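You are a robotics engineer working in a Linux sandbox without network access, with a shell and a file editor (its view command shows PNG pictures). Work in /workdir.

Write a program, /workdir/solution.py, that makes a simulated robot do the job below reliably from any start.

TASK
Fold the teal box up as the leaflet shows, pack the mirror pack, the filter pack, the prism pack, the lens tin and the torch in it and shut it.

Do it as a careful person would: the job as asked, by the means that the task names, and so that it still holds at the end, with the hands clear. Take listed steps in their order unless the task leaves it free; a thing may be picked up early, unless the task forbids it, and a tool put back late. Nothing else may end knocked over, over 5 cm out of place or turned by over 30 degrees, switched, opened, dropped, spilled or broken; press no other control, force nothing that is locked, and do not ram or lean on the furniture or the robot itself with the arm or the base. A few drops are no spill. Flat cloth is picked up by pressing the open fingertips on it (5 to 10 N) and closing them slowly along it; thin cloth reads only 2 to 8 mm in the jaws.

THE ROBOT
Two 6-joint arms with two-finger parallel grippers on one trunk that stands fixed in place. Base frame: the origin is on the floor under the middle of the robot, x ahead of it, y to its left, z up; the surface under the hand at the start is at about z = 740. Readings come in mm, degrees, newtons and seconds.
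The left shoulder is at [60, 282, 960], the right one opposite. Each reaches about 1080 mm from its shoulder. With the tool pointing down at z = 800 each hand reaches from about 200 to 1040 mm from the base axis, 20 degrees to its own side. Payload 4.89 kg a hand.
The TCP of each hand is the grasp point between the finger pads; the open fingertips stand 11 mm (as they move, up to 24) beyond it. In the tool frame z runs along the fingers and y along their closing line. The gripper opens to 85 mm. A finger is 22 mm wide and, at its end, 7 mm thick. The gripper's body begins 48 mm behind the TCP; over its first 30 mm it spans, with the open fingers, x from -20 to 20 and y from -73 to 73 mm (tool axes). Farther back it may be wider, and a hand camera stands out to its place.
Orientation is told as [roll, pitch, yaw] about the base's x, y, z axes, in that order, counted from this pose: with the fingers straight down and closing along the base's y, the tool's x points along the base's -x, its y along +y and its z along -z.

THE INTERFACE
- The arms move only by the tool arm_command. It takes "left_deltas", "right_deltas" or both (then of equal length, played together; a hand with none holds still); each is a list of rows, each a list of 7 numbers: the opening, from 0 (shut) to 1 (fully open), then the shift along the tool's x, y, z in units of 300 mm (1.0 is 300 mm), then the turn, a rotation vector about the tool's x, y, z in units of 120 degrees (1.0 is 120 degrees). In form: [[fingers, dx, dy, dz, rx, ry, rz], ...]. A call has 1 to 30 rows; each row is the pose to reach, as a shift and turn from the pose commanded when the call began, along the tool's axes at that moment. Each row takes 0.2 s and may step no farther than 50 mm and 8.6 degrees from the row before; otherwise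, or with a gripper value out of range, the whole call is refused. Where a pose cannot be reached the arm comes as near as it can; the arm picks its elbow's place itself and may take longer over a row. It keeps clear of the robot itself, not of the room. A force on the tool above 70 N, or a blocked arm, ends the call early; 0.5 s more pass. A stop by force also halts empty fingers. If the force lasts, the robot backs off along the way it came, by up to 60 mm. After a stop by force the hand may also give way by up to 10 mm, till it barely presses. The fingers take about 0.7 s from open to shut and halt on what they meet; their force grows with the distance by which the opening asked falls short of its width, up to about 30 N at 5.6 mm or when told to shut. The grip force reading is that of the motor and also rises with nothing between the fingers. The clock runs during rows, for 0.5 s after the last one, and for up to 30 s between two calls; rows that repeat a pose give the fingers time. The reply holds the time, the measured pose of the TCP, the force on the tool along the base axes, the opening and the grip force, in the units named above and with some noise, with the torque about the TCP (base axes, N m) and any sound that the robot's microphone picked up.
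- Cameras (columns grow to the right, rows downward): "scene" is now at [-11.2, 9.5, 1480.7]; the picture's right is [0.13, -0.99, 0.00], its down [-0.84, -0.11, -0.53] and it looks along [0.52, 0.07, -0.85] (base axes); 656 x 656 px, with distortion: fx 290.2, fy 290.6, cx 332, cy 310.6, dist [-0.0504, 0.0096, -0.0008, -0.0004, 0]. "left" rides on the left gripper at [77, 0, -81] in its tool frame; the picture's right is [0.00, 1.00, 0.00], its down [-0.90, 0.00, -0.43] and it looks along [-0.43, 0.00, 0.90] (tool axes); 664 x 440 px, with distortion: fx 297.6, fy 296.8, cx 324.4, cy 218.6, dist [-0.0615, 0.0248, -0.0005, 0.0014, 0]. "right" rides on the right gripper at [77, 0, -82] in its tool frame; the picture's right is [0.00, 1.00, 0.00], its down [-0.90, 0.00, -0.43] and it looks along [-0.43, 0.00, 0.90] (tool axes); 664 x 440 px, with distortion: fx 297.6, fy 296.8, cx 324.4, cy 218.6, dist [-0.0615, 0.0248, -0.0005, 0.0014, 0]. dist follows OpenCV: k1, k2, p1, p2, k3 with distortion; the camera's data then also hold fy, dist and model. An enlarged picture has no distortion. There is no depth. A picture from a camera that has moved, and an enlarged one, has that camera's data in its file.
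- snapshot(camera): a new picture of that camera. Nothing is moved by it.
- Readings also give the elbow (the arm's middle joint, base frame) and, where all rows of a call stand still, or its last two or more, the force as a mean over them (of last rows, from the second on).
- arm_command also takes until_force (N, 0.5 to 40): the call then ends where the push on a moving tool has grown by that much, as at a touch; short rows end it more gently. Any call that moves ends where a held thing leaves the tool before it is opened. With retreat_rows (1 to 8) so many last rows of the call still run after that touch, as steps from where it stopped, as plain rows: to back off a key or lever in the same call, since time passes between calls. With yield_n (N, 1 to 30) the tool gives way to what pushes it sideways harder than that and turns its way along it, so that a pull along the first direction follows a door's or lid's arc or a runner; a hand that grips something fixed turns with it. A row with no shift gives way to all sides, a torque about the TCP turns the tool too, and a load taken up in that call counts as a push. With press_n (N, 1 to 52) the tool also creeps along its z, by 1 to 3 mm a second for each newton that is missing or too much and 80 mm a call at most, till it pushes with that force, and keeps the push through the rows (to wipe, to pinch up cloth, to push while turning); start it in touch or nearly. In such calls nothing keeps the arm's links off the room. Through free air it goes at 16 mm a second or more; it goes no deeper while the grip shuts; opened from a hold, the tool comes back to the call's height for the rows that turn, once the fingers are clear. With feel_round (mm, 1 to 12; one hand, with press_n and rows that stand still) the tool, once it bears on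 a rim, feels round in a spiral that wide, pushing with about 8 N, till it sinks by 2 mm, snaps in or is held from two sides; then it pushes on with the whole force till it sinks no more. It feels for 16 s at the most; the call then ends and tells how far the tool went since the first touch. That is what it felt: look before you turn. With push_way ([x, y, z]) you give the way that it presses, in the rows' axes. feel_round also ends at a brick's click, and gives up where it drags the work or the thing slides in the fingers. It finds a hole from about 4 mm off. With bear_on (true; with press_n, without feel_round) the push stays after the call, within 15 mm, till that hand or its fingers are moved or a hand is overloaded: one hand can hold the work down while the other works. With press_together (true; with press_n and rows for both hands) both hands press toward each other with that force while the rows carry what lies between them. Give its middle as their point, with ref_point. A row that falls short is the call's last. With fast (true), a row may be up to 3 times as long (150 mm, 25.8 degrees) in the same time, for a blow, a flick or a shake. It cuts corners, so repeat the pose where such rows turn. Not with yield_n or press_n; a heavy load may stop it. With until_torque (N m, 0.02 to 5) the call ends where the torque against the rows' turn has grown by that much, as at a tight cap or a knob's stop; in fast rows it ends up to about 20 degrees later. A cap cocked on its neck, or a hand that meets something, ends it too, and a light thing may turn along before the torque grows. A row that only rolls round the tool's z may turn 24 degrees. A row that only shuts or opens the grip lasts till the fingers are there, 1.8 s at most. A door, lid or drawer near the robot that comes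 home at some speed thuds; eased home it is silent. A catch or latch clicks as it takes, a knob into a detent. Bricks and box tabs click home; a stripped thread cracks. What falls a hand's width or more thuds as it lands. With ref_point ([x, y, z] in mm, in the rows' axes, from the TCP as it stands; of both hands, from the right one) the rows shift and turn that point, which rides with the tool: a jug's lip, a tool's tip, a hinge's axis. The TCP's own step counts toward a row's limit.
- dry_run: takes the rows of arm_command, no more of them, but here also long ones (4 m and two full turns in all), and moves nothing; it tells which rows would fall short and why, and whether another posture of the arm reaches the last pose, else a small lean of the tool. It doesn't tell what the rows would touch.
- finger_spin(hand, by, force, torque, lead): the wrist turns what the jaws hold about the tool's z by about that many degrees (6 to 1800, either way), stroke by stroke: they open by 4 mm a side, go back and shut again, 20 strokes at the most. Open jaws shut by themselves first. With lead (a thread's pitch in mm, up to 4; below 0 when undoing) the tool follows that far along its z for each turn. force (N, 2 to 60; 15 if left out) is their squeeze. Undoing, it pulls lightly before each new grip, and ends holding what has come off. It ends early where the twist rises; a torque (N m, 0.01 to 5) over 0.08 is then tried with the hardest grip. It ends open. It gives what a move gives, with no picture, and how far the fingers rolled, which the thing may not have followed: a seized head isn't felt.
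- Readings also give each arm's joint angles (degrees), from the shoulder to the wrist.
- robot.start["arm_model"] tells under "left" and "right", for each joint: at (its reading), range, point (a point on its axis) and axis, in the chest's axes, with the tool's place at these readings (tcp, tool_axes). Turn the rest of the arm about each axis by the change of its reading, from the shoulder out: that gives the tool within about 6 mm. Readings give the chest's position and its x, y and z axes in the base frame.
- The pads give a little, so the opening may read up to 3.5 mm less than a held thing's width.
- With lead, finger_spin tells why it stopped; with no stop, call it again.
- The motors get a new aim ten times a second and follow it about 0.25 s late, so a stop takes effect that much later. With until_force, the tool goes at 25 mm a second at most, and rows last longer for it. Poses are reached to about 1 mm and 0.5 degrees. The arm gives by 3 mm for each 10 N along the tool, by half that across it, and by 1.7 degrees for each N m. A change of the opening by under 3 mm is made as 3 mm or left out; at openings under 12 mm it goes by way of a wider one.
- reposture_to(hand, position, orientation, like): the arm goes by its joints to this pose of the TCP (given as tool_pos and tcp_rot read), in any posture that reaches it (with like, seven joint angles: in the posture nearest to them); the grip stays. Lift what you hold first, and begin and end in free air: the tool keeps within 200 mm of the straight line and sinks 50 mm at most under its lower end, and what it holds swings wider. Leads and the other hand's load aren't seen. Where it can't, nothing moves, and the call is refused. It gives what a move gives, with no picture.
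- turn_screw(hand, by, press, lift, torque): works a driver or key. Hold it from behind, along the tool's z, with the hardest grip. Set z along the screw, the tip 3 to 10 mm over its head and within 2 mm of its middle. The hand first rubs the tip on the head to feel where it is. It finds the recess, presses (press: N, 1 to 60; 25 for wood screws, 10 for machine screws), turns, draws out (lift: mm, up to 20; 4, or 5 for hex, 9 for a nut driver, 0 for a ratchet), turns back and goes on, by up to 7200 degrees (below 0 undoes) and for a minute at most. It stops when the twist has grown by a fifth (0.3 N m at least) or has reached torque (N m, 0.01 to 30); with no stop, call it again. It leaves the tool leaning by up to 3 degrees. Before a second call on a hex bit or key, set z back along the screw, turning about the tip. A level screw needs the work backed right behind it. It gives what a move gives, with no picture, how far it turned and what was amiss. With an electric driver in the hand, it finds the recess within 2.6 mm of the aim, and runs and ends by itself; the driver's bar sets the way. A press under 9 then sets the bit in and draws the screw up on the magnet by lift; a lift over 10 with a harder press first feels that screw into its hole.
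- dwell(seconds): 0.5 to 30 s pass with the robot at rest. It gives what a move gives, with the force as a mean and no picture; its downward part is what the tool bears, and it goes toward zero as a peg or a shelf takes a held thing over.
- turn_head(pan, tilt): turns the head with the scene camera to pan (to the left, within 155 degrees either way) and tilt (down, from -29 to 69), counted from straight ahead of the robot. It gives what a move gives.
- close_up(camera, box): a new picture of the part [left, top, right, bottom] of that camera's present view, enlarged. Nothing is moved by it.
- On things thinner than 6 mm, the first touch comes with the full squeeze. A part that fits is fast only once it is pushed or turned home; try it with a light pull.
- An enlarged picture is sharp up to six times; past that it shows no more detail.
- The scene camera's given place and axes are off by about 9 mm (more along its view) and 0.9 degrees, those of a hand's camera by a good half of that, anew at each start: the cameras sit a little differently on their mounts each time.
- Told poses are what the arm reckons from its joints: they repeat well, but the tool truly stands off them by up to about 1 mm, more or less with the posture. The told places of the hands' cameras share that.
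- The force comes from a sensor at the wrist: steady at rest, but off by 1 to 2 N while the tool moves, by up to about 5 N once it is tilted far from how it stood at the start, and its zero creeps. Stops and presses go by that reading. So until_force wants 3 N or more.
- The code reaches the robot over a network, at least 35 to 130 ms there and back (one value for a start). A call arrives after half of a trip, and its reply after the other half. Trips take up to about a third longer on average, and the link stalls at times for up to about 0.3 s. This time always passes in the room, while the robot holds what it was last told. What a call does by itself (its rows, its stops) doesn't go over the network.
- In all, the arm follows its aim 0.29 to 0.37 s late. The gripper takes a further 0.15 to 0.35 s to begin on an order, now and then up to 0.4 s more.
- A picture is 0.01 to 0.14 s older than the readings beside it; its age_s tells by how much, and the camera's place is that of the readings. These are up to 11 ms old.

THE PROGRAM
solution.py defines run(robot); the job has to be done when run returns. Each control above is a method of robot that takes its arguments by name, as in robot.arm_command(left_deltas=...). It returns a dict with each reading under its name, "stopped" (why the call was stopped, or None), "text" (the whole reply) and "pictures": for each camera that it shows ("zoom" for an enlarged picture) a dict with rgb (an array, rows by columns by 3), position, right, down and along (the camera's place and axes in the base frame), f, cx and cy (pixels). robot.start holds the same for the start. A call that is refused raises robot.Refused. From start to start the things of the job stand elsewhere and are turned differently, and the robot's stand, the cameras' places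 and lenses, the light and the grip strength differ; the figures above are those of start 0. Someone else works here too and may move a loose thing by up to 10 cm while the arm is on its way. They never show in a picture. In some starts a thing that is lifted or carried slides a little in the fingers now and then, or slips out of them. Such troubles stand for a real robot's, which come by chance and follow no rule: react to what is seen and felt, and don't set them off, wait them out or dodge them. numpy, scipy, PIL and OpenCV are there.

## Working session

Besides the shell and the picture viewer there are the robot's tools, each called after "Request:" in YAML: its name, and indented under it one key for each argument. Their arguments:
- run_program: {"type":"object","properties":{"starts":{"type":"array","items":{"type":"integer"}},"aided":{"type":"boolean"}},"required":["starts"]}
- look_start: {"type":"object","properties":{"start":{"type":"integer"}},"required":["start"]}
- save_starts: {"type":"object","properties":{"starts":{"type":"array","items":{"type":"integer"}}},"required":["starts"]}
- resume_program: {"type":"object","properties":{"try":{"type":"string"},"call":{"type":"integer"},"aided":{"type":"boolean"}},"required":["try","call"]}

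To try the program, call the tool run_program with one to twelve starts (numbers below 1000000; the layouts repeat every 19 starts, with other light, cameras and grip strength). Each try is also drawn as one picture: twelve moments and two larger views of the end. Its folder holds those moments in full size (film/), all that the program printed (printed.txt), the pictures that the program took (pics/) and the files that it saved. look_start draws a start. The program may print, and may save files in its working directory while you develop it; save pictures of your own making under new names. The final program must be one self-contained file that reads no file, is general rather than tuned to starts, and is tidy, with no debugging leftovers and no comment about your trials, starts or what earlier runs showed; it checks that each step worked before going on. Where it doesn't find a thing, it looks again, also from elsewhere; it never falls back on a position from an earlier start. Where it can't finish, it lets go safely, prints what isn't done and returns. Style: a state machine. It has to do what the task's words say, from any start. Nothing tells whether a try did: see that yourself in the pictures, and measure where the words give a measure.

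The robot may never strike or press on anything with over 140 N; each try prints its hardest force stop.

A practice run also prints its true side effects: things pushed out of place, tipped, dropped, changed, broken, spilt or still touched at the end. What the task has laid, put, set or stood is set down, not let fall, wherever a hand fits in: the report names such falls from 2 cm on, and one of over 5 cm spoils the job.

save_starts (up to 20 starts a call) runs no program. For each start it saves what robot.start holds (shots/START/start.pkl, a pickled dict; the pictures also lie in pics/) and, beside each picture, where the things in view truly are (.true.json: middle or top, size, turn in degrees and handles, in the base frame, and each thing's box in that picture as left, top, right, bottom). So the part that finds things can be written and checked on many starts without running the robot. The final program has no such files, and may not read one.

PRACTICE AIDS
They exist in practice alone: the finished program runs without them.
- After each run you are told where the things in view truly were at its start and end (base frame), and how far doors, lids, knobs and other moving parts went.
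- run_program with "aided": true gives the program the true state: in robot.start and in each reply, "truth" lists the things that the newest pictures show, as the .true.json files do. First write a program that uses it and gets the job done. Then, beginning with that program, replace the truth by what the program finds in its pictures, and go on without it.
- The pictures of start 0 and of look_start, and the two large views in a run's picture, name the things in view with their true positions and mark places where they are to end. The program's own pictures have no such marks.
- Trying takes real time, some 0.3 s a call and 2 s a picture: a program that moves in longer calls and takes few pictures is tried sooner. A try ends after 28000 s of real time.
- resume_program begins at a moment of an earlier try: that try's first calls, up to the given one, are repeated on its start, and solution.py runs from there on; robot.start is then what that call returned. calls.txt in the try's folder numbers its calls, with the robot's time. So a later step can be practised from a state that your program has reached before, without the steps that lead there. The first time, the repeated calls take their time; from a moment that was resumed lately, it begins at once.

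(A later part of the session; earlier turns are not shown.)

Request:
run_program:
  starts: [112,113,114,115,116,117,118,119,120,121,122,123]
  aided: true

```text
start 112: the program ran to its end; ended at 1186 s after 533 calls; force stops 0; side effects: none; picture: runs/054_start112/film.png
truly, at the start (base frame, mm): teal box middle [526.0, 225.0, 741.0], turned -70.0 degrees; mirror pack middle [334.0, -20.0, 753.0], turned 0.0 degrees; teal box inside top [527.0, 225.0, 743.0], turned -70.0 degrees; filter pack middle [424.0, -20.0, 752.0], turned 0.0 degrees; prism pack middle [334.0, -105.0, 755.0], turned 0.0 degrees; lens tin middle [424.0, -105.0, 753.0], turned 0.0 degrees; torch middle [379.0, -190.0, 753.0], turned 0.0 degrees; teal box back wall middle [635.0, 264.0, 741.0], turned to -0.0 degrees (shut 90.0, open 0.0); teal box left back ear middle [596.0, 368.0, 741.0], turned to 0.0 degrees (shut 90.0, open 0.0); teal box left side middle [488.0, 329.0, 741.0], turned to 0.0 degrees (shut 90.0, open 0.0); blue cloth middle [611.0, -359.0, 766.0], its own corners [[733.0, -355.0, 745.0], [625.0, -395.0, 745.0], [490.0, -385.0, 764.0], [623.0, -365.0, 792.0]], 20% lying open; teal box lid middle [738.0, 302.0, 741.0], turned to 0.0 degrees (shut 90.0, open 0.0); teal box right back ear middle [672.0, 160.0, 741.0], turned to 0.0 degrees (shut 90.0, open 0.0); teal box left lid wing middle [707.0, 398.0, 741.0], turned to 0.0 degrees (shut 90.0, open 0.0); teal box right side middle [563.0, 121.0, 741.0], turned to 0.0 degrees (shut 90.0, open 0.0); teal box front wall middle [417.0, 185.0, 741.0], turned to -0.0 degrees (shut 90.0, open 0.0)
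truly, at the end (base frame, mm): teal box middle [438.0, 296.0, 741.0], turned -89.0 degrees; teal box inside top [439.0, 296.0, 743.0], turned -89.0 degrees; cream goods tray middle [379.0, -105.0, 746.0], turned 0.0 degrees; teal box left lid wing middle [439.0, 378.0, 771.0], turned to 87.8 degrees (shut 90.0, open 0.0); teal box left side middle [437.0, 382.0, 766.0], turned to 89.7 degrees (shut 90.0, open 0.0); orange t-shirt middle [645.0, 705.0, 746.0], its own corners (two of the hem, then the upper outer ends) [[811.0, 829.0, 742.0], [479.0, 829.0, 742.0], [576.0, 726.0, 745.0], [714.0, 721.0, 745.0]], the middle of its top edge [645.0, 805.0, 746.0], 49% lying open; teal box lid middle [443.0, 296.0, 790.0], turned to 90.4 degrees (shut 90.0, open 0.0); teal box right side middle [439.0, 209.0, 766.0], turned to 89.6 degrees (shut 90.0, open 0.0); teal box right lid wing middle [441.0, 213.0, 771.0], turned to 87.7 degrees (shut 90.0, open 0.0); teal box wall top middle [349.0, 294.0, 789.0], turned to 92.5 degrees (shut 90.0, open 0.0); teal box back wall middle [530.0, 297.0, 766.0], turned to 89.5 degrees (shut 90.0, open 0.0); teal box lid flap middle [357.0, 294.0, 770.0], turned to 89.6 degrees (shut 90.0, open 0.0); teal box inner wall middle [353.0, 294.0, 766.0], turned to 86.6 degrees (shut 90.0, open 0.0); teal box front wall middle [346.0, 294.0, 766.0], turned to 89.4 degrees (shut 90.0, open 0.0); blue cloth middle [611.0, -359.0, 766.0], its own corners [[733.0, -355.0, 745.0], [625.0, -395.0, 745.0], [490.0, -385.0, 764.0], [623.0, -365.0, 792.0]], 20% lying open; grey tray middle [635.0, -385.0, 752.0], turned 180.0 degrees
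truly, parts that move: teal box back wall turns from 90 (shut) to 0 (open) degrees: -0 at the start, -0.3 to 90.4 on the way, 89.5 at the end; teal box left back ear turns from 90 (shut) to 0 (open) degrees: 0 at the start, -31 to 145 on the way, 89.6 at the end; teal box left side turns from 90 (shut) to 0 (open) degrees: 0 at the start, 0 to 147.4 on the way, 89.7 at the end; teal box lid turns from 90 (shut) to 0 (open) degrees: 0 at the start, -0.2 to 90.4 on the way, 90.4 at the end; teal box right back ear turns from 90 (shut) to 0 (open) degrees: 0 at the start, -27.5 to 144.8 on the way, 89.6 at the end; teal box left lid wing turns from 90 (shut) to 0 (open) degrees: 0 at the start, 0 to 127.8 on the way, 87.8 at the end; teal box right side turns from 90 (shut) to 0 (open) degrees: 0 at the start, 0 to 146 on the way, 89.6 at the end; teal box front wall turns from 90 (shut) to 0 (open) degrees: -0 at the start, -0 to 91.2 on the way, 89.4 at the end
 The box is packed and shut.

start 113: the program ran to its end; ended at 1228 s after 536 calls; force stops 0; side effects: none; picture: runs/054_start113/film.png
truly, at the start (base frame, mm): teal box middle [517.0, 192.0, 741.0], turned 34.0 degrees; mirror pack middle [340.0, -156.0, 753.0], turned 75.0 degrees; teal box inside top [516.0, 193.0, 743.0], turned 34.0 degrees; filter pack middle [364.0, -69.0, 752.0], turned 75.0 degrees; prism pack middle [422.0, -178.0, 755.0], turned 75.0 degrees; lens tin middle [446.0, -92.0, 753.0], turned 75.0 degrees; torch middle [516.0, -157.0, 753.0], turned 75.0 degrees; teal box right side middle [608.0, 254.0, 741.0], turned to 0.0 degrees (shut 90.0, open 0.0); blue cloth middle [661.0, -409.0, 766.0], its own corners [[783.0, -405.0, 745.0], [675.0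, -445.0, 745.0], [540.0, -435.0, 764.0], [673.0, -415.0, 792.0]], 20% lying open; teal box right back ear middle [543.0, 349.0, 741.0], turned to 0.0 degrees (shut 90.0, open 0.0); teal box back wall middle [451.0, 287.0, 741.0], turned to -0.0 degrees (shut 90.0, open 0.0); teal box right front ear middle [674.0, 157.0, 741.0], turned to -0.0 degrees (shut 90.0, open 0.0); teal box front wall middle [582.0, 96.0, 741.0], turned to -0.0 degrees (shut 90.0, open 0.0); grey tray middle [685.0, -435.0, 752.0], turned 180.0 degrees; teal box wall top middle [597.0, 73.0, 741.0], turned to -0.0 degrees (shut 90.0, open 0.0); teal box left side middle [425.0, 129.0, 741.0], turned to 0.0 degrees (shut 90.0, open 0.0)
truly, at the end (base frame, mm): teal box middle [445.0, 294.0, 741.0], turned -88.0 degrees; teal box inside top [446.0, 294.0, 743.0], turned -88.0 degrees; cream goods tray middle [434.0, -135.0, 746.0], turned 75.0 degrees; teal box left lid wing middle [446.0, 377.0, 770.0], turned to 87.7 degrees (shut 90.0, open 0.0); teal box left side middle [442.0, 381.0, 766.0], turned to 89.6 degrees (shut 90.0, open 0.0); teal box lid middle [451.0, 294.0, 789.0], turned to 92.5 degrees (shut 90.0, open 0.0); teal box right side middle [447.0, 208.0, 766.0], turned to 89.8 degrees (shut 90.0, open 0.0); teal box right lid wing middle [451.0, 212.0, 770.0], turned to 87.8 degrees (shut 90.0, open 0.0); orange t-shirt middle [695.0, 655.0, 746.0], its own corners (two of the hem, then the upper outer ends) [[861.0, 779.0, 742.0], [528.0, 778.0, 742.0], [627.0, 676.0, 745.0], [764.0, 671.0, 745.0]], the middle of its top edge [695.0, 755.0, 746.0], 49% lying open; teal box wall top middle [356.0, 292.0, 789.0], turned to 93.0 degrees (shut 90.0, open 0.0); teal box back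 wall middle [537.0, 297.0, 766.0], turned to 87.8 degrees (shut 90.0, open 0.0); teal box lid flap middle [364.0, 292.0, 769.0], turned to 87.2 degrees (shut 90.0, open 0.0); teal box inner wall middle [360.0, 292.0, 766.0], turned to 86.2 degrees (shut 90.0, open 0.0); teal box front wall middle [353.0, 292.0, 766.0], turned to 89.4 degrees (shut 90.0, open 0.0)
truly, parts that move: teal box right side turns from 90 (shut) to 0 (open) degrees: 0 at the start, 0 to 146.7 on the way, 89.8 at the end; teal box right back ear turns from 90 (shut) to 0 (open) degrees: 0 at the start, -27.9 to 146.6 on the way, 89.4 at the end; teal box back wall turns from 90 (shut) to 0 (open) degrees: -0 at the start, -0.5 to 89.8 on the way, 87.8 at the end; teal box right front ear turns from 90 (shut) to 0 (open) degrees: -0 at the start, -27.9 to 139.1 on the way, 89.6 at the end; teal box front wall turns from 90 (shut) to 0 (open) degrees: -0 at the start, -0 to 90.8 on the way, 89.4 at the end; teal box wall top turns from 90 (shut) to 0 (open) degrees: -0 at the start, -0 to 98.4 on the way, 93 at the end; teal box left side turns from 90 (shut) to 0 (open) degrees: 0 at the start, 0 to 148 on the way, 89.6 at the end; teal box left front ear turns from 90 (shut) to 0 (open) degrees: -0 at the start, -33.9 to 136.1 on the way, 89.6 at the end
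 The box is packed and shut.

start 114: the program ran to its end; ended at 1200 s after 528 calls; force stops 0; side effects: none; picture: runs/054_start114/film.png
truly, at the start (base frame, mm): teal box middle [476.0, 216.0, 741.0], turned -80.0 degrees; mirror pack middle [486.0, -93.0, 753.0], turned -90.0 degrees; teal box inside top [478.0, 216.0, 743.0], turned -80.0 degrees; filter pack middle [486.0, -183.0, 752.0], turned -90.0 degrees; prism pack middle [401.0, -93.0, 755.0], turned -90.0 degrees; lens tin middle [401.0, -183.0, 753.0], turned -90.0 degrees; torch middle [316.0, -137.0, 753.0], turned -90.0 degrees; blue cloth middle [611.0, -359.0, 766.0], its own corners [[733.0, -355.0, 745.0], [625.0, -395.0, 745.0], [490.0, -385.0, 764.0], [623.0, -365.0, 792.0]], 20% lying open; grey tray middle [635.0, -385.0, 752.0], turned 180.0 degrees; kit box leaflet middle [895.0, -155.0, 873.0], turned -90.0 degrees; teal box left side middle [458.0, 325.0, 741.0], turned to 0.0 degrees (shut 90.0, open 0.0); teal box back wall middle [590.0, 235.0, 741.0], turned to -0.0 degrees (shut 90.0, open 0.0); teal box left back ear middle [571.0, 344.0, 741.0], turned to 0.0 degrees (shut 90.0, open 0.0); teal box front wall middle [362.0, 197.0, 741.0], turned to -0.0 degrees (shut 90.0, open 0.0); teal box right side middle [494.0, 107.0, 741.0], turned to 0.0 degrees (shut 90.0, open 0.0); teal box left front ear middle [342.0, 305.0, 741.0], turned to -0.0 degrees (shut 90.0, open 0.0)
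truly, at the end (base frame, mm): teal box middle [439.0, 296.0, 741.0], turned -91.0 degrees; teal box inside top [441.0, 296.0, 743.0], turned -91.0 degrees; cream goods tray middle [401.0, -138.0, 746.0], turned -90.0 degrees; teal box left lid wing middle [443.0, 379.0, 771.0], turned to 87.7 degrees (shut 90.0, open 0.0); teal box left side middle [441.0, 383.0, 766.0], turned to 89.4 degrees (shut 90.0, open 0.0); orange t-shirt middle [645.0, 705.0, 746.0], its own corners (two of the hem, then the upper outer ends) [[811.0, 829.0, 742.0], [479.0, 829.0, 742.0], [576.0, 726.0, 745.0], [714.0, 721.0, 745.0]], the middle of its top edge [645.0, 805.0, 746.0], 49% lying open; teal box lid middle [445.0, 296.0, 789.0], turned to 91.3 degrees (shut 90.0, open 0.0); teal box right side middle [438.0, 210.0, 766.0], turned to 89.4 degrees (shut 90.0, open 0.0); teal box right lid wing middle [441.0, 214.0, 771.0], turned to 87.7 degrees (shut 90.0, open 0.0); teal box wall top middle [351.0, 298.0, 789.0], turned to 92.1 degrees (shut 90.0, open 0.0); teal box lid flap middle [358.0, 298.0, 769.0], turned to 88.6 degrees (shut 90.0, open 0.0); teal box back wall middle [531.0, 295.0, 766.0], turned to 88.9 degrees (shut 90.0, open 0.0); teal box inner wall middle [355.0, 298.0, 766.0], turned to 87.1 degrees (shut 90.0, open 0.0); teal box front wall middle [347.0, 298.0, 766.0], turned to 89.4 degrees (shut 90.0, open 0.0); blue cloth middle [611.0, -359.0, 766.0], its own corners [[733.0, -355.0, 745.0], [625.0, -395.0, 745.0], [490.0, -385.0, 764.0], [623.0, -365.0, 792.0]], 20% lying open; grey tray middle [635.0, -385.0, 752.0], turned 180.0 degrees
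truly, parts that move: teal box left side turns from 90 (shut) to 0 (open) degrees: 0 at the start, 0 to 146.6 on the way, 89.4 at the end; teal box back wall turns from 90 (shut) to 0 (open) degrees: -0 at the start, -0.4 to 90.3 on the way, 88.9 at the end; teal box left back ear turns from 90 (shut) to 0 (open) degrees: 0 at the start, -27.9 to 144.4 on the way, 89.5 at the end; teal box front wall turns from 90 (shut) to 0 (open) degrees: -0 at the start, -0 to 91.2 on the way, 89.4 at the end; teal box right side turns from 90 (shut) to 0 (open) degrees: 0 at the start, 0 to 146.6 on the way, 89.4 at the end; teal box left front ear turns from 90 (shut) to 0 (open) degrees: -0 at the start, -27.9 to 134.6 on the way, 89.6 at the end; teal box right front ear turns from 90 (shut) to 0 (open) degrees: -0 at the start, -27.9 to 137.4 on the way, 89.6 at the end; teal box right back ear turns from 90 (shut) to 0 (open) degrees: 0 at the start, -27.9 to 145.5 on the way, 89.5 at the end
 The box is packed and shut.

start 115: the program ran to its end; ended at 1174 s after 524 calls; force stops 0; side effects: none; picture: runs/054_start115/film.png
truly, at the start (base frame, mm): teal box middle [392.0, 234.0, 741.0], turned -74.0 degrees; mirror pack middle [473.0, -91.0, 753.0], turned -82.0 degrees; teal box inside top [393.0, 234.0, 743.0], turned -74.0 degrees; filter pack middle [486.0, -180.0, 752.0], turned -82.0 degrees; prism pack middle [389.0, -104.0, 755.0], turned -82.0 degrees; lens tin middle [402.0, -193.0, 753.0], turned -82.0 degrees; torch middle [311.0, -160.0, 753.0], turned -82.0 degrees; blue cloth middle [611.0, -358.0, 766.0], its own corners [[733.0, -355.0, 745.0], [625.0, -395.0, 745.0], [490.0, -385.0, 764.0], [623.0, -365.0,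 792.0]], 20% lying open; grey tray middle [635.0, -385.0, 752.0], turned -180.0 degrees; teal box back wall middle [503.0, 266.0, 741.0], turned to -0.0 degrees (shut 90.0, open 0.0); teal box right back ear middle [533.0, 159.0, 741.0], turned to 0.0 degrees (shut 90.0, open 0.0); kit box leaflet middle [888.0, -187.0, 873.0], turned -90.0 degrees; teal box lid middle [609.0, 296.0, 741.0], turned to 0.0 degrees (shut 90.0, open 0.0); teal box right lid wing middle [640.0, 200.0, 741.0], turned to 0.0 degrees (shut 90.0, open 0.0); teal box right side middle [422.0, 127.0, 741.0], turned to 0.0 degrees (shut 90.0, open 0.0); teal box left back ear middle [472.0, 372.0, 741.0], turned to 0.0 degrees (shut 90.0, open 0.0)
truly, at the end (base frame, mm): teal box middle [442.0, 296.0, 741.0], turned -88.0 degrees; teal box inside top [443.0, 296.0, 743.0], turned -88.0 degrees; cream goods tray middle [395.0, -148.0, 746.0], turned -82.0 degrees; teal box left lid wing middle [442.0, 379.0, 771.0], turned to 87.7 degrees (shut 90.0, open 0.0); teal box left side middle [439.0, 382.0, 766.0], turned to 89.6 degrees (shut 90.0, open 0.0); orange t-shirt middle [645.0, 705.0, 746.0], its own corners (two of the hem, then the upper outer ends) [[811.0, 829.0, 742.0], [478.0, 829.0, 742.0], [576.0, 726.0, 745.0], [713.0, 722.0, 745.0]], the middle of its top edge [645.0, 805.0, 746.0], 49% lying open; teal box lid middle [448.0, 296.0, 790.0], turned to 91.1 degrees (shut 90.0, open 0.0); teal box right side middle [445.0, 209.0, 766.0], turned to 89.5 degrees (shut 90.0, open 0.0); teal box right lid wing middle [448.0, 213.0, 771.0], turned to 87.7 degrees (shut 90.0, open 0.0); teal box wall top middle [353.0, 293.0, 789.0], turned to 92.6 degrees (shut 90.0, open 0.0);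 teal box back wall middle [534.0, 299.0, 766.0], turned to 88.6 degrees (shut 90.0, open 0.0); teal box lid flap middle [361.0, 293.0, 771.0], turned to 88.7 degrees (shut 90.0, open 0.0); teal box inner wall middle [357.0, 293.0, 766.0], turned to 86.5 degrees (shut 90.0, open 0.0); teal box front wall middle [350.0, 293.0, 766.0], turned to 89.4 degrees (shut 90.0, open 0.0); blue cloth middle [611.0, -358.0, 766.0], its own corners [[733.0, -355.0, 745.0], [625.0, -395.0, 745.0], [490.0, -385.0, 764.0], [623.0, -365.0, 792.0]], 20% lying open; grey tray middle [635.0, -385.0, 752.0], turned -180.0 degrees
truly, parts that move: teal box back wall turns from 90 (shut) to 0 (open) degrees: -0 at the start, -0 to 90.4 on the way, 88.6 at the end; teal box right back ear turns from 90 (shut) to 0 (open) degrees: 0 at the start, -27.7 to 143.2 on the way, 89.6 at the end; teal box lid turns from 90 (shut) to 0 (open) degrees: 0 at the start, -0.3 to 91.1 on the way, 91.1 at the end; teal box right lid wing turns from 90 (shut) to 0 (open) degrees: 0 at the start, 0 to 126.9 on the way, 87.7 at the end; teal box right side turns from 90 (shut) to 0 (open) degrees: 0 at the start, 0 to 146 on the way, 89.5 at the end; teal box left back ear turns from 90 (shut) to 0 (open) degrees: 0 at the start, -27.9 to 145.3 on the way, 89.5 at the end; teal box right front ear turns from 90 (shut) to 0 (open) degrees: -0 at the start, -27.7 to 136.4 on the way, 89.6 at the end; teal box left side turns from 90 (shut) to 0 (open) degrees: 0 at the start, 0 to 146.6 on the way, 89.6 at the end
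 The box is packed and shut.

start 116: the program ran to its end; ended at 1293 s after 572 calls; force stops 0; side effects: none; picture: runs/054_start116/film.png
truly, at the start (base frame, mm): teal box middle [455.0, 183.0, 741.0], turned -108.0 degrees; mirror pack middle [342.0, -103.0, 753.0], turned 82.0 degrees; teal box inside top [457.0, 182.0, 743.0], turned -108.0 degrees; filter pack middle [354.0, -14.0, 752.0], turned 82.0 degrees; prism pack middle [426.0, -115.0, 755.0], turned 82.0 degrees; lens tin middle [439.0, -26.0, 753.0], turned 82.0 degrees; torch middle [517.0, -82.0, 753.0], turned 82.0 degrees; blue cloth middle [661.0, -308.0, 766.0], its own corners [[783.0, -305.0, 745.0], [675.0, -345.0, 745.0], [540.0, -335.0, 764.0], [673.0, -315.0, 792.0]], 20% lying open; grey tray middle [685.0, -335.0, 752.0], turned -180.0 degrees; teal box left back ear middle [599.0, 252.0, 741.0], turned to 0.0 degrees (shut 90.0, open 0.0); teal box left lid wing middle [705.0, 207.0, 741.0], turned to 0.0 degrees (shut 90.0, open 0.0); teal box left side middle [490.0, 288.0, 741.0], turned to 0.0 degrees (shut 90.0, open 0.0); teal box lid middle [671.0, 113.0, 741.0], turned to 0.0 degrees (shut 90.0, open 0.0); teal box back wall middle [566.0, 147.0, 741.0], turned to -0.0 degrees (shut 90.0, open 0.0); teal box lid flap middle [771.0, 80.0, 741.0], turned to 0.0 degrees (shut 90.0, open 0.0); teal box left front ear middle [378.0, 324.0, 741.0], turned to -0.0 degrees (shut 90.0, open 0.0)
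truly, at the end (base frame, mm): teal box middle [436.0, 295.0, 741.0], turned -90.0 degrees; teal box inside top [438.0, 295.0, 743.0], turned -90.0 degrees; cream goods tray middle [432.0, -70.0, 746.0], turned 82.0 degrees; teal box left lid wing middle [440.0, 377.0, 771.0], turned to 87.8 degrees (shut 90.0, open 0.0); teal box left side middle [436.0, 381.0, 766.0], turned to 89.6 degrees (shut 90.0, open 0.0); teal box lid middle [444.0, 295.0, 789.0], turned to 92.7 degrees (shut 90.0, open 0.0); teal box right side middle [437.0, 208.0, 766.0], turned to 89.2 degrees (shut 90.0, open 0.0); teal box right lid wing middle [441.0, 212.0, 771.0], turned to 87.7 degrees (shut 90.0, open 0.0); teal box wall top middle [348.0, 294.0, 790.0], turned to 90.0 degrees (shut 90.0, open 0.0); teal box back wall middle [529.0, 295.0, 766.0], turned to 87.3 degrees (shut 90.0, open 0.0); teal box lid flap middle [356.0, 294.0, 770.0], turned to 86.9 degrees (shut 90.0, open 0.0); teal box inner wall middle [352.0, 294.0, 766.0], turned to 89.1 degrees (shut 90.0, open 0.0); teal box front wall middle [345.0, 294.0, 766.0], turned to 89.4 degrees (shut 90.0, open 0.0); orange t-shirt middle [695.0, 755.0, 746.0], its own corners (two of the hem, then the upper outer ends) [[861.0, 879.0, 742.0], [528.0, 879.0, 742.0], [626.0, 776.0, 745.0], [763.0, 772.0, 745.0]], the middle of its top edge [695.0, 855.0, 746.0], 49% lying open; blue cloth middle [661.0, -308.0, 766.0], its own corners [[783.0, -305.0, 745.0], [675.0, -345.0, 745.0], [540.0, -335.0, 764.0], [673.0, -315.0, 792.0]], 20% lying open; grey tray middle [685.0, -335.0, 752.0], turned -180.0 degrees
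truly, parts that move: teal box left back ear turns from 90 (shut) to 0 (open) degrees: 0 at the start, -28.6 to 146.2 on the way, 89.4 at the end; teal box left lid wing turns from 90 (shut) to 0 (open) degrees: 0 at the start, 0 to 127.7 on the way, 87.8 at the end; teal box left side turns from 90 (shut) to 0 (open) degrees: 0 at the start, 0 to 146.9 on the way, 89.6 at the end; teal box lid turns from 90 (shut) to 0 (open) degrees: 0 at the start, -0.3 to 92.7 on the way, 92.7 at the end; teal box back wall turns from 90 (shut) to 0 (open) degrees: -0 at the start, -0.3 to 90.5 on the way, 87.3 at the end; teal box lid flap turns from 90 (shut) to 0 (open) degrees: 0 at the start, -0.4 to 120.6 on the way, 86.9 at the end; teal box left front ear turns from 90 (shut) to 0 (open) degrees: -0 at the start, -28.7 to 135.6 on the way, 89.6 at the end; teal box right back ear turns from 90 (shut) to 0 (open) degrees: 0 at the start, -25.5 to 146.1 on the way, 89.4 at the end
 The box is packed and shut.

start 117: the program ran to its end; ended at 1198 s after 528 calls; force stops 0; side effects: none; picture: runs/054_start117/film.png
truly, at the start (base frame, mm): teal box middle [400.0, 193.0, 741.0], turned -69.0 degrees; mirror pack middle [355.0, -195.0, 753.0], turned 122.0 degrees; teal box inside top [402.0, 194.0, 743.0], turned -69.0 degrees; filter pack middle [307.0, -119.0, 752.0], turned 122.0 degrees; prism pack middle [427.0, -150.0, 755.0], turned 122.0 degrees; lens tin middle [379.0, -74.0, 753.0], turned 122.0 degrees; torch middle [475.0, -67.0, 753.0], turned 122.0 degrees; teal box lid middle [611.0, 276.0, 741.0], turned to 0.0 degrees (shut 90.0, open 0.0); teal box left lid wing middle [577.0, 371.0, 741.0], turned to 0.0 degrees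 (shut 90.0, open 0.0); teal box back wall middle [508.0, 235.0, 741.0], turned to -0.0 degrees (shut 90.0, open 0.0); teal box left back ear middle [467.0, 338.0, 741.0], turned to 0.0 degrees (shut 90.0, open 0.0); teal box lid flap middle [709.0, 314.0, 741.0], turned to 0.0 degrees (shut 90.0, open 0.0); teal box right lid wing middle [650.0, 183.0, 741.0], turned to 0.0 degrees (shut 90.0, open 0.0); blue cloth middle [611.0, -359.0, 766.0], its own corners [[733.0, -355.0, 745.0], [625.0, -395.0, 745.0], [490.0, -385.0, 764.0], [623.0, -365.0, 792.0]], 20% lying open; teal box right back ear middle [547.0, 132.0, 741.0], turned to 0.0 degrees (shut 90.0, open 0.0); cream goods tray middle [403.0, -112.0, 746.0], turned 122.0 degrees
truly, at the end (base frame, mm): teal box middle [437.0, 297.0, 741.0], turned -88.0 degrees; teal box inside top [439.0, 297.0, 743.0], turned -88.0 degrees; cream goods tray middle [403.0, -112.0, 746.0], turned 122.0 degrees; teal box left lid wing middle [439.0, 380.0, 770.0], turned to 87.7 degrees (shut 90.0, open 0.0); teal box left side middle [435.0, 383.0, 766.0], turned to 89.4 degrees (shut 90.0, open 0.0); orange t-shirt middle [645.0, 705.0, 746.0], its own corners (two of the hem, then the upper outer ends) [[811.0, 829.0, 742.0], [479.0, 829.0, 742.0], [576.0, 726.0, 745.0], [714.0, 721.0, 745.0]], the middle of its top edge [645.0, 805.0, 746.0], 49% lying open; teal box lid middle [444.0, 297.0, 789.0], turned to 92.9 degrees (shut 90.0, open 0.0); teal box right side middle [440.0, 210.0, 766.0], turned to 89.4 degrees (shut 90.0, open 0.0); teal box right lid wing middle [444.0, 214.0, 770.0], turned to 87.7 degrees (shut 90.0, open 0.0); teal box wall top middle [349.0, 294.0, 789.0], turned to 92.4 degrees (shut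 90.0, open 0.0); teal box back wall middle [530.0, 300.0, 766.0], turned to 87.4 degrees (shut 90.0, open 0.0); teal box lid flap middle [357.0, 294.0, 769.0], turned to 86.7 degrees (shut 90.0, open 0.0); teal box inner wall middle [353.0, 294.0, 766.0], turned to 86.8 degrees (shut 90.0, open 0.0); teal box front wall middle [346.0, 294.0, 766.0], turned to 89.4 degrees (shut 90.0, open 0.0); blue cloth middle [611.0, -359.0, 766.0], its own corners [[733.0, -355.0, 745.0], [625.0, -395.0, 745.0], [490.0, -385.0, 764.0], [623.0, -365.0, 792.0]], 20% lying open; grey tray middle [635.0, -385.0, 752.0], turned 180.0 degrees
truly, parts that move: teal box lid turns from 90 (shut) to 0 (open) degrees: 0 at the start, -0.2 to 92.9 on the way, 92.9 at the end; teal box left lid wing turns from 90 (shut) to 0 (open) degrees: 0 at the start, 0 to 126.8 on the way, 87.7 at the end; teal box back wall turns from 90 (shut) to 0 (open) degrees: -0 at the start, -0.2 to 87.4 on the way, 87.4 at the end; teal box left back ear turns from 90 (shut) to 0 (open) degrees: 0 at the start, -28.6 to 145.6 on the way, 89.4 at the end; teal box lid flap turns from 90 (shut) to 0 (open) degrees: 0 at the start, 0 to 122.6 on the way, 86.7 at the end; teal box right lid wing turns from 90 (shut) to 0 (open) degrees: 0 at the start, 0 to 128.5 on the way, 87.7 at the end; teal box right back ear turns from 90 (shut) to 0 (open) degrees: 0 at the start, -22.5 to 145.4 on the way, 89.4 at the end; teal box right front ear turns from 90 (shut) to 0 (open) degrees: -0 at the start, -22.5 to 138.4 on the way, 89.6 at the end
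 The box is packed and shut.

start 118: the program ran to its end; ended at 1150 s after 529 calls; force stops 0; side effects: none; picture: runs/054_start118/film.png
truly, at the start (base frame, mm): teal box middle [391.0, 214.0, 741.0], turned -69.0 degrees; mirror pack middle [332.0, -196.0, 753.0], turned 121.0 degrees; teal box inside top [392.0, 214.0, 743.0], turned -69.0 degrees; filter pack middle [285.0, -119.0, 752.0], turned 121.0 degrees; prism pack middle [404.0, -151.0, 755.0], turned 121.0 degrees; lens tin middle [358.0, -75.0, 753.0], turned 121.0 degrees; torch middle [454.0, -69.0, 753.0], turned 121.0 degrees; teal box lid middle [601.0, 296.0, 741.0], turned to 0.0 degrees (shut 90.0, open 0.0); teal box right lid wing middle [641.0, 204.0, 741.0], turned to 0.0 degrees (shut 90.0, open 0.0); teal box back wall middle [499.0, 256.0, 741.0], turned to -0.0 degrees (shut 90.0, open 0.0); teal box right back ear middle [538.0, 153.0, 741.0], turned to 0.0 degrees (shut 90.0, open 0.0); teal box left lid wing middle [568.0, 391.0, 741.0], turned to 0.0 degrees (shut 90.0, open 0.0); teal box lid flap middle [700.0, 335.0, 741.0], turned to 0.0 degrees (shut 90.0, open 0.0); teal box left back ear middle [458.0, 359.0, 741.0], turned to 0.0 degrees (shut 90.0, open 0.0); teal box right side middle [431.0, 111.0, 741.0], turned to 0.0 degrees (shut 90.0, open 0.0); teal box left side middle [350.0, 317.0, 741.0], turned to 0.0 degrees (shut 90.0, open 0.0)
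truly, at the end (base frame, mm): teal box middle [446.0, 296.0, 741.0], turned -90.0 degrees; teal box inside top [448.0, 296.0, 743.0], turned -90.0 degrees; cream goods tray middle [381.0, -113.0, 746.0], turned 121.0 degrees; teal box left lid wing middle [449.0, 379.0, 771.0], turned to 87.7 degrees (shut 90.0, open 0.0); teal box left side middle [446.0, 383.0, 766.0], turned to 89.6 degrees (shut 90.0, open 0.0); orange t-shirt middle [645.0, 705.0, 746.0], its own corners (two of the hem, then the upper outer ends) [[811.0, 829.0, 742.0], [479.0, 829.0, 742.0], [576.0, 726.0, 745.0], [714.0, 721.0, 745.0]], the middle of its top edge [645.0, 805.0, 746.0], 49% lying open; teal box lid middle [453.0, 296.0, 790.0], turned to 92.0 degrees (shut 90.0, open 0.0); teal box right side middle [447.0, 209.0, 766.0], turned to 89.6 degrees (shut 90.0, open 0.0); teal box right lid wing middle [451.0, 213.0, 771.0], turned to 87.7 degrees (shut 90.0, open 0.0); teal box wall top middle [358.0, 295.0, 790.0], turned to 90.5 degrees (shut 90.0, open 0.0); teal box lid flap middle [366.0, 295.0, 771.0], turned to 87.7 degrees (shut 90.0, open 0.0); teal box back wall middle [539.0, 296.0, 766.0], turned to 87.7 degrees (shut 90.0, open 0.0); teal box inner wall middle [362.0, 295.0, 766.0], turned to 88.7 degrees (shut 90.0, open 0.0); teal box front wall middle [355.0, 295.0, 766.0], turned to 89.4 degrees (shut 90.0, open 0.0); blue cloth middle [611.0, -359.0, 766.0], its own corners [[733.0, -355.0, 745.0], [625.0, -395.0, 745.0], [490.0, -385.0, 764.0], [623.0, -365.0, 792.0]], 20% lying open; grey tray middle [635.0, -385.0, 752.0], turned 180.0 degrees
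truly, parts that move: teal box lid turns from 90 (shut) to 0 (open) degrees: 0 at the start, -0.1 to 92 on the way, 92 at the end; teal box right lid wing turns from 90 (shut) to 0 (open) degrees: 0 at the start, 0 to 126.5 on the way, 87.7 at the end; teal box back wall turns from 90 (shut) to 0 (open) degrees: -0 at the start, -0 to 89.8 on the way, 87.7 at the end; teal box right back ear turns from 90 (shut) to 0 (open) degrees: 0 at the start, -27.9 to 146.3 on the way, 89.4 at the end; teal box left lid wing turns from 90 (shut) to 0 (open) degrees: 0 at the start, 0 to 128.4 on the way, 87.7 at the end; teal box lid flap turns from 90 (shut) to 0 (open) degrees: 0 at the start, 0 to 122.4 on the way, 87.7 at the end; teal box left back ear turns from 90 (shut) to 0 (open) degrees: 0 at the start, -30.4 to 144.7 on the way, 89.4 at the end; teal box right side turns from 90 (shut) to 0 (open) degrees: 0 at the start, 0 to 146.6 on the way, 89.6 at the end
 The box is packed and shut.

start 119: the program ran to its end; ended at 1205 s after 541 calls; force stops 0; side effects: none; picture: runs/054_start119/film.png
truly, at the start (base frame, mm): teal box middle [512.0, 309.0, 741.0], turned -51.0 degrees; mirror pack middle [486.0, 62.0, 753.0], turned -20.0 degrees; teal box inside top [513.0, 310.0, 743.0], turned -51.0 degrees; filter pack middle [571.0, 32.0, 752.0], turned -20.0 degrees; prism pack middle [458.0, -18.0, 755.0], turned -20.0 degrees; lens tin middle [543.0, -49.0, 753.0], turned -20.0 degrees; torch middle [472.0, -113.0, 753.0], turned -20.0 degrees; teal box back wall middle [601.0, 382.0, 741.0], turned to -0.0 degrees (shut 90.0, open 0.0); teal box right back ear middle [671.0, 296.0, 741.0], turned to 0.0 degrees (shut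 90.0, open 0.0); teal box right side middle [582.0, 223.0, 741.0], turned to 0.0 degrees (shut 90.0, open 0.0); teal box left back ear middle [531.0, 467.0, 741.0], turned to 0.0 degrees (shut 90.0, open 0.0); teal box lid middle [687.0, 452.0, 741.0], turned to 0.0 degrees (shut 90.0, open 0.0); teal box left side middle [442.0, 394.0, 741.0], turned to 0.0 degrees (shut 90.0, open 0.0); teal box right lid wing middle [753.0, 376.0, 741.0], turned to 0.0 degrees (shut 90.0, open 0.0); cream goods tray middle [500.0, -33.0, 746.0], turned -20.0 degrees; teal box left lid wing middle [626.0, 532.0, 741.0], turned to 0.0 degrees (shut 90.0, open 0.0)
truly, at the end (base frame, mm): teal box middle [436.0, 293.0, 741.0], turned -88.0 degrees; teal box inside top [437.0, 293.0, 743.0], turned -88.0 degrees; cream goods tray middle [500.0, -33.0, 746.0], turned -20.0 degrees; teal box left lid wing middle [437.0, 376.0, 771.0], turned to 87.7 degrees (shut 90.0, open 0.0); teal box left side middle [432.0, 380.0, 766.0], turned to 89.6 degrees (shut 90.0, open 0.0); teal box lid middle [443.0, 293.0, 789.0], turned to 92.8 degrees (shut 90.0, open 0.0); teal box right side middle [439.0, 206.0, 766.0], turned to 89.2 degrees (shut 90.0, open 0.0); teal box right lid wing middle [443.0, 210.0, 771.0], turned to 87.7 degrees (shut 90.0, open 0.0); teal box wall top middle [347.0, 290.0, 790.0], turned to 90.5 degrees (shut 90.0, open 0.0); teal box back wall middle [528.0, 296.0, 766.0], turned to 87.4 degrees (shut 90.0, open 0.0); teal box lid flap middle [355.0, 290.0, 769.0], turned to 86.9 degrees (shut 90.0, open 0.0); teal box inner wall middle [351.0, 290.0, 766.0], turned to 88.6 degrees (shut 90.0, open 0.0); teal box front wall middle [344.0, 290.0, 766.0], turned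 to 89.4 degrees (shut 90.0, open 0.0); orange t-shirt middle [745.0, 755.0, 746.0], its own corners (two of the hem, then the upper outer ends) [[911.0, 879.0, 742.0], [579.0, 879.0, 742.0], [676.0, 776.0, 745.0], [814.0, 771.0, 745.0]], the middle of its top edge [745.0, 855.0, 746.0], 49% lying open; blue cloth middle [711.0, -309.0, 766.0], its own corners [[833.0, -305.0, 745.0], [725.0, -345.0, 745.0], [590.0, -335.0, 764.0], [723.0, -315.0, 792.0]], 20% lying open
truly, parts that move: teal box back wall turns from 90 (shut) to 0 (open) degrees: -0 at the start, -0.2 to 88.3 on the way, 87.4 at the end; teal box right back ear turns from 90 (shut) to 0 (open) degrees: 0 at the start, -25.2 to 147.2 on the way, 89.4 at the end; teal box right side turns from 90 (shut) to 0 (open) degrees: 0 at the start, 0 to 145.1 on the way, 89.2 at the end; teal box left back ear turns from 90 (shut) to 0 (open) degrees: 0 at the start, -27.9 to 144.5 on the way, 89.4 at the end; teal box lid turns from 90 (shut) to 0 (open) degrees: 0 at the start, -0.2 to 92.8 on the way, 92.8 at the end; teal box left side turns from 90 (shut) to 0 (open) degrees: 0 at the start, 0 to 146.6 on the way, 89.6 at the end; teal box right lid wing turns from 90 (shut) to 0 (open) degrees: 0 at the start, -0.7 to 127 on the way, 87.7 at the end; teal box left lid wing turns from 90 (shut) to 0 (open) degrees: 0 at the start, 0 to 128.2 on the way, 87.7 at the end
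 The box is packed and shut.

start 120: the program ran to its end; ended at 1419 s after 647 calls; force stops 0; side effects: none; picture: runs/054_start120/film.png
truly, at the start (base frame, mm): teal box middle [495.0, 92.0, 741.0], turned -50.0 degrees; mirror pack middle [482.0, -207.0, 753.0], turned -92.0 degrees; teal box inside top [496.0, 93.0, 743.0], turned -50.0 degrees; filter pack middle [479.0, -297.0, 752.0], turned -92.0 degrees; prism pack middle [397.0, -203.0, 755.0], turned -92.0 degrees; lens tin middle [394.0, -293.0, 753.0], turned -92.0 degrees; torch middle [310.0, -245.0, 753.0], turned -92.0 degrees; teal box back wall middle [583.0, 167.0, 741.0], turned to -0.0 degrees (shut 90.0, open 0.0); teal box right side middle [566.0, 7.0, 741.0], turned to 0.0 degrees (shut 90.0, open 0.0); teal box right back ear middle [654.0, 82.0, 741.0], turned to 0.0 degrees (shut 90.0, open 0.0); blue cloth middle [611.0, -459.0, 766.0], its own corners [[733.0, -455.0, 745.0], [625.0, -495.0, 745.0], [490.0, -485.0, 764.0], [623.0, -465.0, 792.0]], 20% lying open; teal box left side middle [423.0, 177.0, 741.0], turned to 0.0 degrees (shut 90.0, open 0.0); teal box left back ear middle [511.0, 251.0, 741.0], turned to 0.0 degrees (shut 90.0, open 0.0); teal box front wall middle [406.0, 17.0, 741.0], turned to -0.0 degrees (shut 90.0, open 0.0); grey tray middle [635.0, -485.0, 752.0], turned 180.0 degrees; teal box lid middle [668.0, 238.0, 741.0], turned to 0.0 degrees (shut 90.0, open 0.0)
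truly, at the end (base frame, mm): teal box middle [438.0, 293.0, 741.0], turned -91.0 degrees; teal box inside top [440.0, 293.0, 743.0], turned -91.0 degrees; teal box left lid wing middle [442.0, 376.0, 771.0], turned to 87.7 degrees (shut 90.0, open 0.0); teal box left side middle [440.0, 380.0, 766.0], turned to 89.4 degrees (shut 90.0, open 0.0); cream goods tray middle [395.0, -248.0, 746.0], turned -92.0 degrees; orange t-shirt middle [645.0, 605.0, 746.0], its own corners (two of the hem, then the upper outer ends) [[811.0, 729.0, 742.0], [479.0, 729.0, 742.0], [576.0, 626.0, 745.0], [714.0, 621.0, 745.0]], the middle of its top edge [645.0, 705.0, 746.0], 49% lying open; teal box lid middle [444.0, 293.0, 790.0], turned to 90.5 degrees (shut 90.0, open 0.0); teal box right side middle [436.0, 206.0, 766.0], turned to 89.3 degrees (shut 90.0, open 0.0); teal box right lid wing middle [439.0, 210.0, 771.0], turned to 87.7 degrees (shut 90.0, open 0.0); teal box wall top middle [350.0, 295.0, 790.0], turned to 89.3 degrees (shut 90.0, open 0.0); teal box lid flap middle [357.0, 295.0, 771.0], turned to 89.4 degrees (shut 90.0, open 0.0); teal box back wall middle [530.0, 291.0, 766.0], turned to 89.1 degrees (shut 90.0, open 0.0); teal box inner wall middle [354.0, 295.0, 766.0], turned to 89.8 degrees (shut 90.0, open 0.0); teal box front wall middle [346.0, 295.0, 766.0], turned to 89.4 degrees (shut 90.0, open 0.0)
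truly, parts that move: teal box back wall turns from 90 (shut) to 0 (open) degrees: -0 at the start, -0.3 to 90.4 on the way, 89.1 at the end; teal box right side turns from 90 (shut) to 0 (open) degrees: 0 at the start, 0 to 145.5 on the way, 89.3 at the end; teal box right back ear turns from 90 (shut) to 0 (open) degrees: 0 at the start, -26.1 to 148.5 on the way, 89.5 at the end; teal box left side turns from 90 (shut) to 0 (open) degrees: 0 at the start, 0 to 146.5 on the way, 89.4 at the end; teal box left back ear turns from 90 (shut) to 0 (open) degrees: 0 at the start, -27.9 to 142.2 on the way, 89.5 at the end; teal box front wall turns from 90 (shut) to 0 (open) degrees: -0 at the start, -0 to 91.5 on the way, 89.4 at the end; teal box lid turns from 90 (shut) to 0 (open) degrees: 0 at the start, -0.2 to 90.5 on the way, 90.5 at the end; teal box right front ear turns from 90 (shut) to 0 (open) degrees: -0 at the start, -26.1 to 136.6 on the way, 89.6 at the end
 The box is packed and shut.

start 121: the program ran to its end; ended at 1193 s after 526 calls; force stops 0; side effects: none; picture: runs/054_start121/film.png
truly, at the start (base frame, mm): teal box middle [420.0, 222.0, 741.0], turned -47.0 degrees; mirror pack middle [482.0, -100.0, 753.0], turned -93.0 degrees; teal box inside top [421.0, 223.0, 743.0], turned -47.0 degrees; filter pack middle [478.0, -190.0, 752.0], turned -93.0 degrees; prism pack middle [397.0, -96.0, 755.0], turned -93.0 degrees; lens tin middle [393.0, -186.0, 753.0], turned -93.0 degrees; torch middle [310.0, -137.0, 753.0], turned -93.0 degrees; teal box right side middle [495.0, 141.0, 741.0], turned to 0.0 degrees (shut 90.0, open 0.0); teal box right back ear middle [580.0, 220.0, 741.0], turned to 0.0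 degrees (shut 90.0, open 0.0); teal box back wall middle [505.0, 301.0, 741.0], turned to -0.0 degrees (shut 90.0, open 0.0); blue cloth middle [611.0, -359.0, 766.0], its own corners [[733.0, -355.0, 745.0], [625.0, -395.0, 745.0], [490.0, -385.0, 764.0], [623.0, -365.0, 792.0]], 20% lying open; cream goods tray middle [395.0, -141.0, 746.0], turned -93.0 degrees; teal box right front ear middle [409.0, 61.0, 741.0], turned to -0.0 degrees (shut 90.0, open 0.0); teal box right lid wing middle [657.0, 305.0, 741.0], turned to 0.0 degrees (shut 90.0, open 0.0); teal box front wall middle [335.0, 143.0, 741.0], turned to -0.0 degrees (shut 90.0, open 0.0); teal box lid middle [586.0, 376.0, 741.0], turned to 0.0 degrees (shut 90.0, open 0.0)
truly, at the end (base frame, mm): teal box middle [436.0, 294.0, 741.0], turned -92.0 degrees; teal box inside top [438.0, 293.0, 743.0], turned -92.0 degrees; cream goods tray middle [395.0, -141.0, 746.0], turned -93.0 degrees; teal box left lid wing middle [442.0, 376.0, 770.0], turned to 87.8 degrees (shut 90.0, open 0.0); teal box left side middle [439.0, 380.0, 766.0], turned to 89.6 degrees (shut 90.0, open 0.0); orange t-shirt middle [645.0, 705.0, 746.0], its own corners (two of the hem, then the upper outer ends) [[811.0, 829.0, 742.0], [479.0, 829.0, 742.0], [576.0, 726.0, 745.0], [714.0, 721.0, 745.0]], the middle of its top edge [645.0, 805.0, 746.0], 49% lying open; teal box lid middle [442.0, 293.0, 789.0], turned to 91.4 degrees (shut 90.0, open 0.0); teal box right side middle [433.0, 207.0, 766.0], turned to 89.7 degrees (shut 90.0, open 0.0); teal box right lid wing middle [436.0, 211.0, 770.0], turned to 87.8 degrees (shut 90.0, open 0.0); teal box wall top middle [348.0, 297.0, 789.0], turned to 93.5 degrees (shut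 90.0, open 0.0); teal box lid flap middle [356.0, 296.0, 769.0], turned to 88.5 degrees (shut 90.0, open 0.0); teal box inner wall middle [352.0, 296.0, 765.0], turned to 85.6 degrees (shut 90.0, open 0.0); teal box back wall middle [529.0, 290.0, 766.0], turned to 88.8 degrees (shut 90.0, open 0.0); teal box front wall middle [345.0, 297.0, 766.0], turned to 89.4 degrees (shut 90.0, open 0.0); blue cloth middle [611.0, -359.0, 766.0], its own corners [[733.0, -355.0, 745.0], [625.0, -395.0, 745.0], [490.0, -385.0, 764.0], [623.0, -365.0, 792.0]], 20% lying open; grey tray middle [635.0, -385.0, 752.0], turned 180.0 degrees
truly, parts that move: teal box right side turns from 90 (shut) to 0 (open) degrees: 0 at the start, 0 to 146.5 on the way, 89.7 at the end; teal box right back ear turns from 90 (shut) to 0 (open) degrees: 0 at the start, -27.9 to 149.2 on the way, 89.5 at the end; teal box back wall turns from 90 (shut) to 0 (open) degrees: -0 at the start, -0 to 89.8 on the way, 88.8 at the end; teal box right front ear turns from 90 (shut) to 0 (open) degrees: -0 at the start, -27.9 to 136.8 on the way, 89.6 at the end; teal box right lid wing turns from 90 (shut) to 0 (open) degrees: 0 at the start, 0 to 126.3 on the way, 87.8 at the end; teal box front wall turns from 90 (shut) to 0 (open) degrees: -0 at the start, -0 to 91.2 on the way, 89.4 at the end; teal box lid turns from 90 (shut) to 0 (open) degrees: 0 at the start, -0.3 to 91.4 on the way, 91.4 at the end; teal box inner wall turns from 90 (shut) to 0 (open) degrees: 0 at the start, 0 to 109.2 on the way, 85.6 at the end
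 The box is packed and shut.

start 122: the program ran to its end; ended at 1247 s after 560 calls; force stops 0; side effects: none; picture: runs/054_start122/film.png
truly, at the start (base frame, mm): teal box middle [535.0, 177.0, 741.0], turned -83.0 degrees; mirror pack middle [479.0, -131.0, 753.0], turned -92.0 degrees; teal box inside top [537.0, 178.0, 743.0], turned -83.0 degrees; filter pack middle [476.0, -221.0, 752.0], turned -92.0 degrees; prism pack middle [394.0, -128.0, 755.0], turned -92.0 degrees; lens tin middle [391.0, -217.0, 753.0], turned -92.0 degrees; torch middle [308.0, -169.0, 753.0], turned -92.0 degrees; blue cloth middle [611.0, -408.0, 766.0], its own corners [[733.0, -405.0, 745.0], [625.0, -445.0, 745.0], [490.0, -435.0, 764.0], [623.0, -415.0, 792.0]], 20% lying open; grey tray middle [635.0, -435.0, 752.0], turned -180.0 degrees; teal box left side middle [522.0, 287.0, 741.0], turned to 0.0 degrees (shut 90.0, open 0.0); teal box back wall middle [650.0, 191.0, 741.0], turned to -0.0 degrees (shut 90.0, open 0.0); teal box left back ear middle [636.0, 301.0, 741.0], turned to 0.0 degrees (shut 90.0, open 0.0); teal box right side middle [548.0, 68.0, 741.0], turned to 0.0 degrees (shut 90.0, open 0.0); teal box front wall middle [420.0, 163.0, 741.0], turned to -0.0 degrees (shut 90.0, open 0.0); teal box left front ear middle [405.0, 273.0, 741.0], turned to -0.0 degrees (shut 90.0, open 0.0); teal box right back ear middle [663.0, 82.0, 741.0], turned to 0.0 degrees (shut 90.0, open 0.0)
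truly, at the end (base frame, mm): teal box middle [442.0, 295.0, 741.0], turned -89.0 degrees; teal box inside top [443.0, 295.0, 743.0], turned -89.0 degrees; cream goods tray middle [393.0, -173.0, 746.0], turned -92.0 degrees; teal box left lid wing middle [444.0, 378.0, 771.0], turned to 87.7 degrees (shut 90.0, open 0.0); teal box left side middle [440.0, 382.0, 766.0], turned to 89.6 degrees (shut 90.0, open 0.0); orange t-shirt middle [645.0, 655.0, 746.0], its own corners (two of the hem, then the upper outer ends) [[811.0, 779.0, 742.0], [478.0, 779.0, 742.0], [576.0, 676.0, 745.0], [713.0, 672.0, 745.0]], the middle of its top edge [645.0, 755.0, 746.0], 49% lying open; teal box lid middle [448.0, 295.0, 789.0], turned to 92.3 degrees (shut 90.0, open 0.0); teal box right side middle [443.0, 209.0, 766.0], turned to 89.5 degrees (shut 90.0, open 0.0); teal box right lid wing middle [446.0, 213.0, 771.0], turned to 87.7 degrees (shut 90.0, open 0.0); teal box wall top middle [353.0, 294.0, 789.0], turned to 90.8 degrees (shut 90.0, open 0.0); teal box back wall middle [534.0, 297.0, 766.0], turned to 87.9 degrees (shut 90.0, open 0.0); teal box lid flap middle [361.0, 294.0, 769.0], turned to 87.4 degrees (shut 90.0, open 0.0); teal box inner wall middle [357.0, 294.0, 766.0], turned to 88.4 degrees (shut 90.0, open 0.0); teal box front wall middle [350.0, 294.0, 766.0], turned to 89.4 degrees (shut 90.0, open 0.0); blue cloth middle [611.0, -408.0, 766.0], its own corners [[733.0, -405.0, 745.0], [625.0, -445.0, 745.0], [490.0, -435.0, 764.0], [623.0, -415.0, 792.0]], 20% lying open
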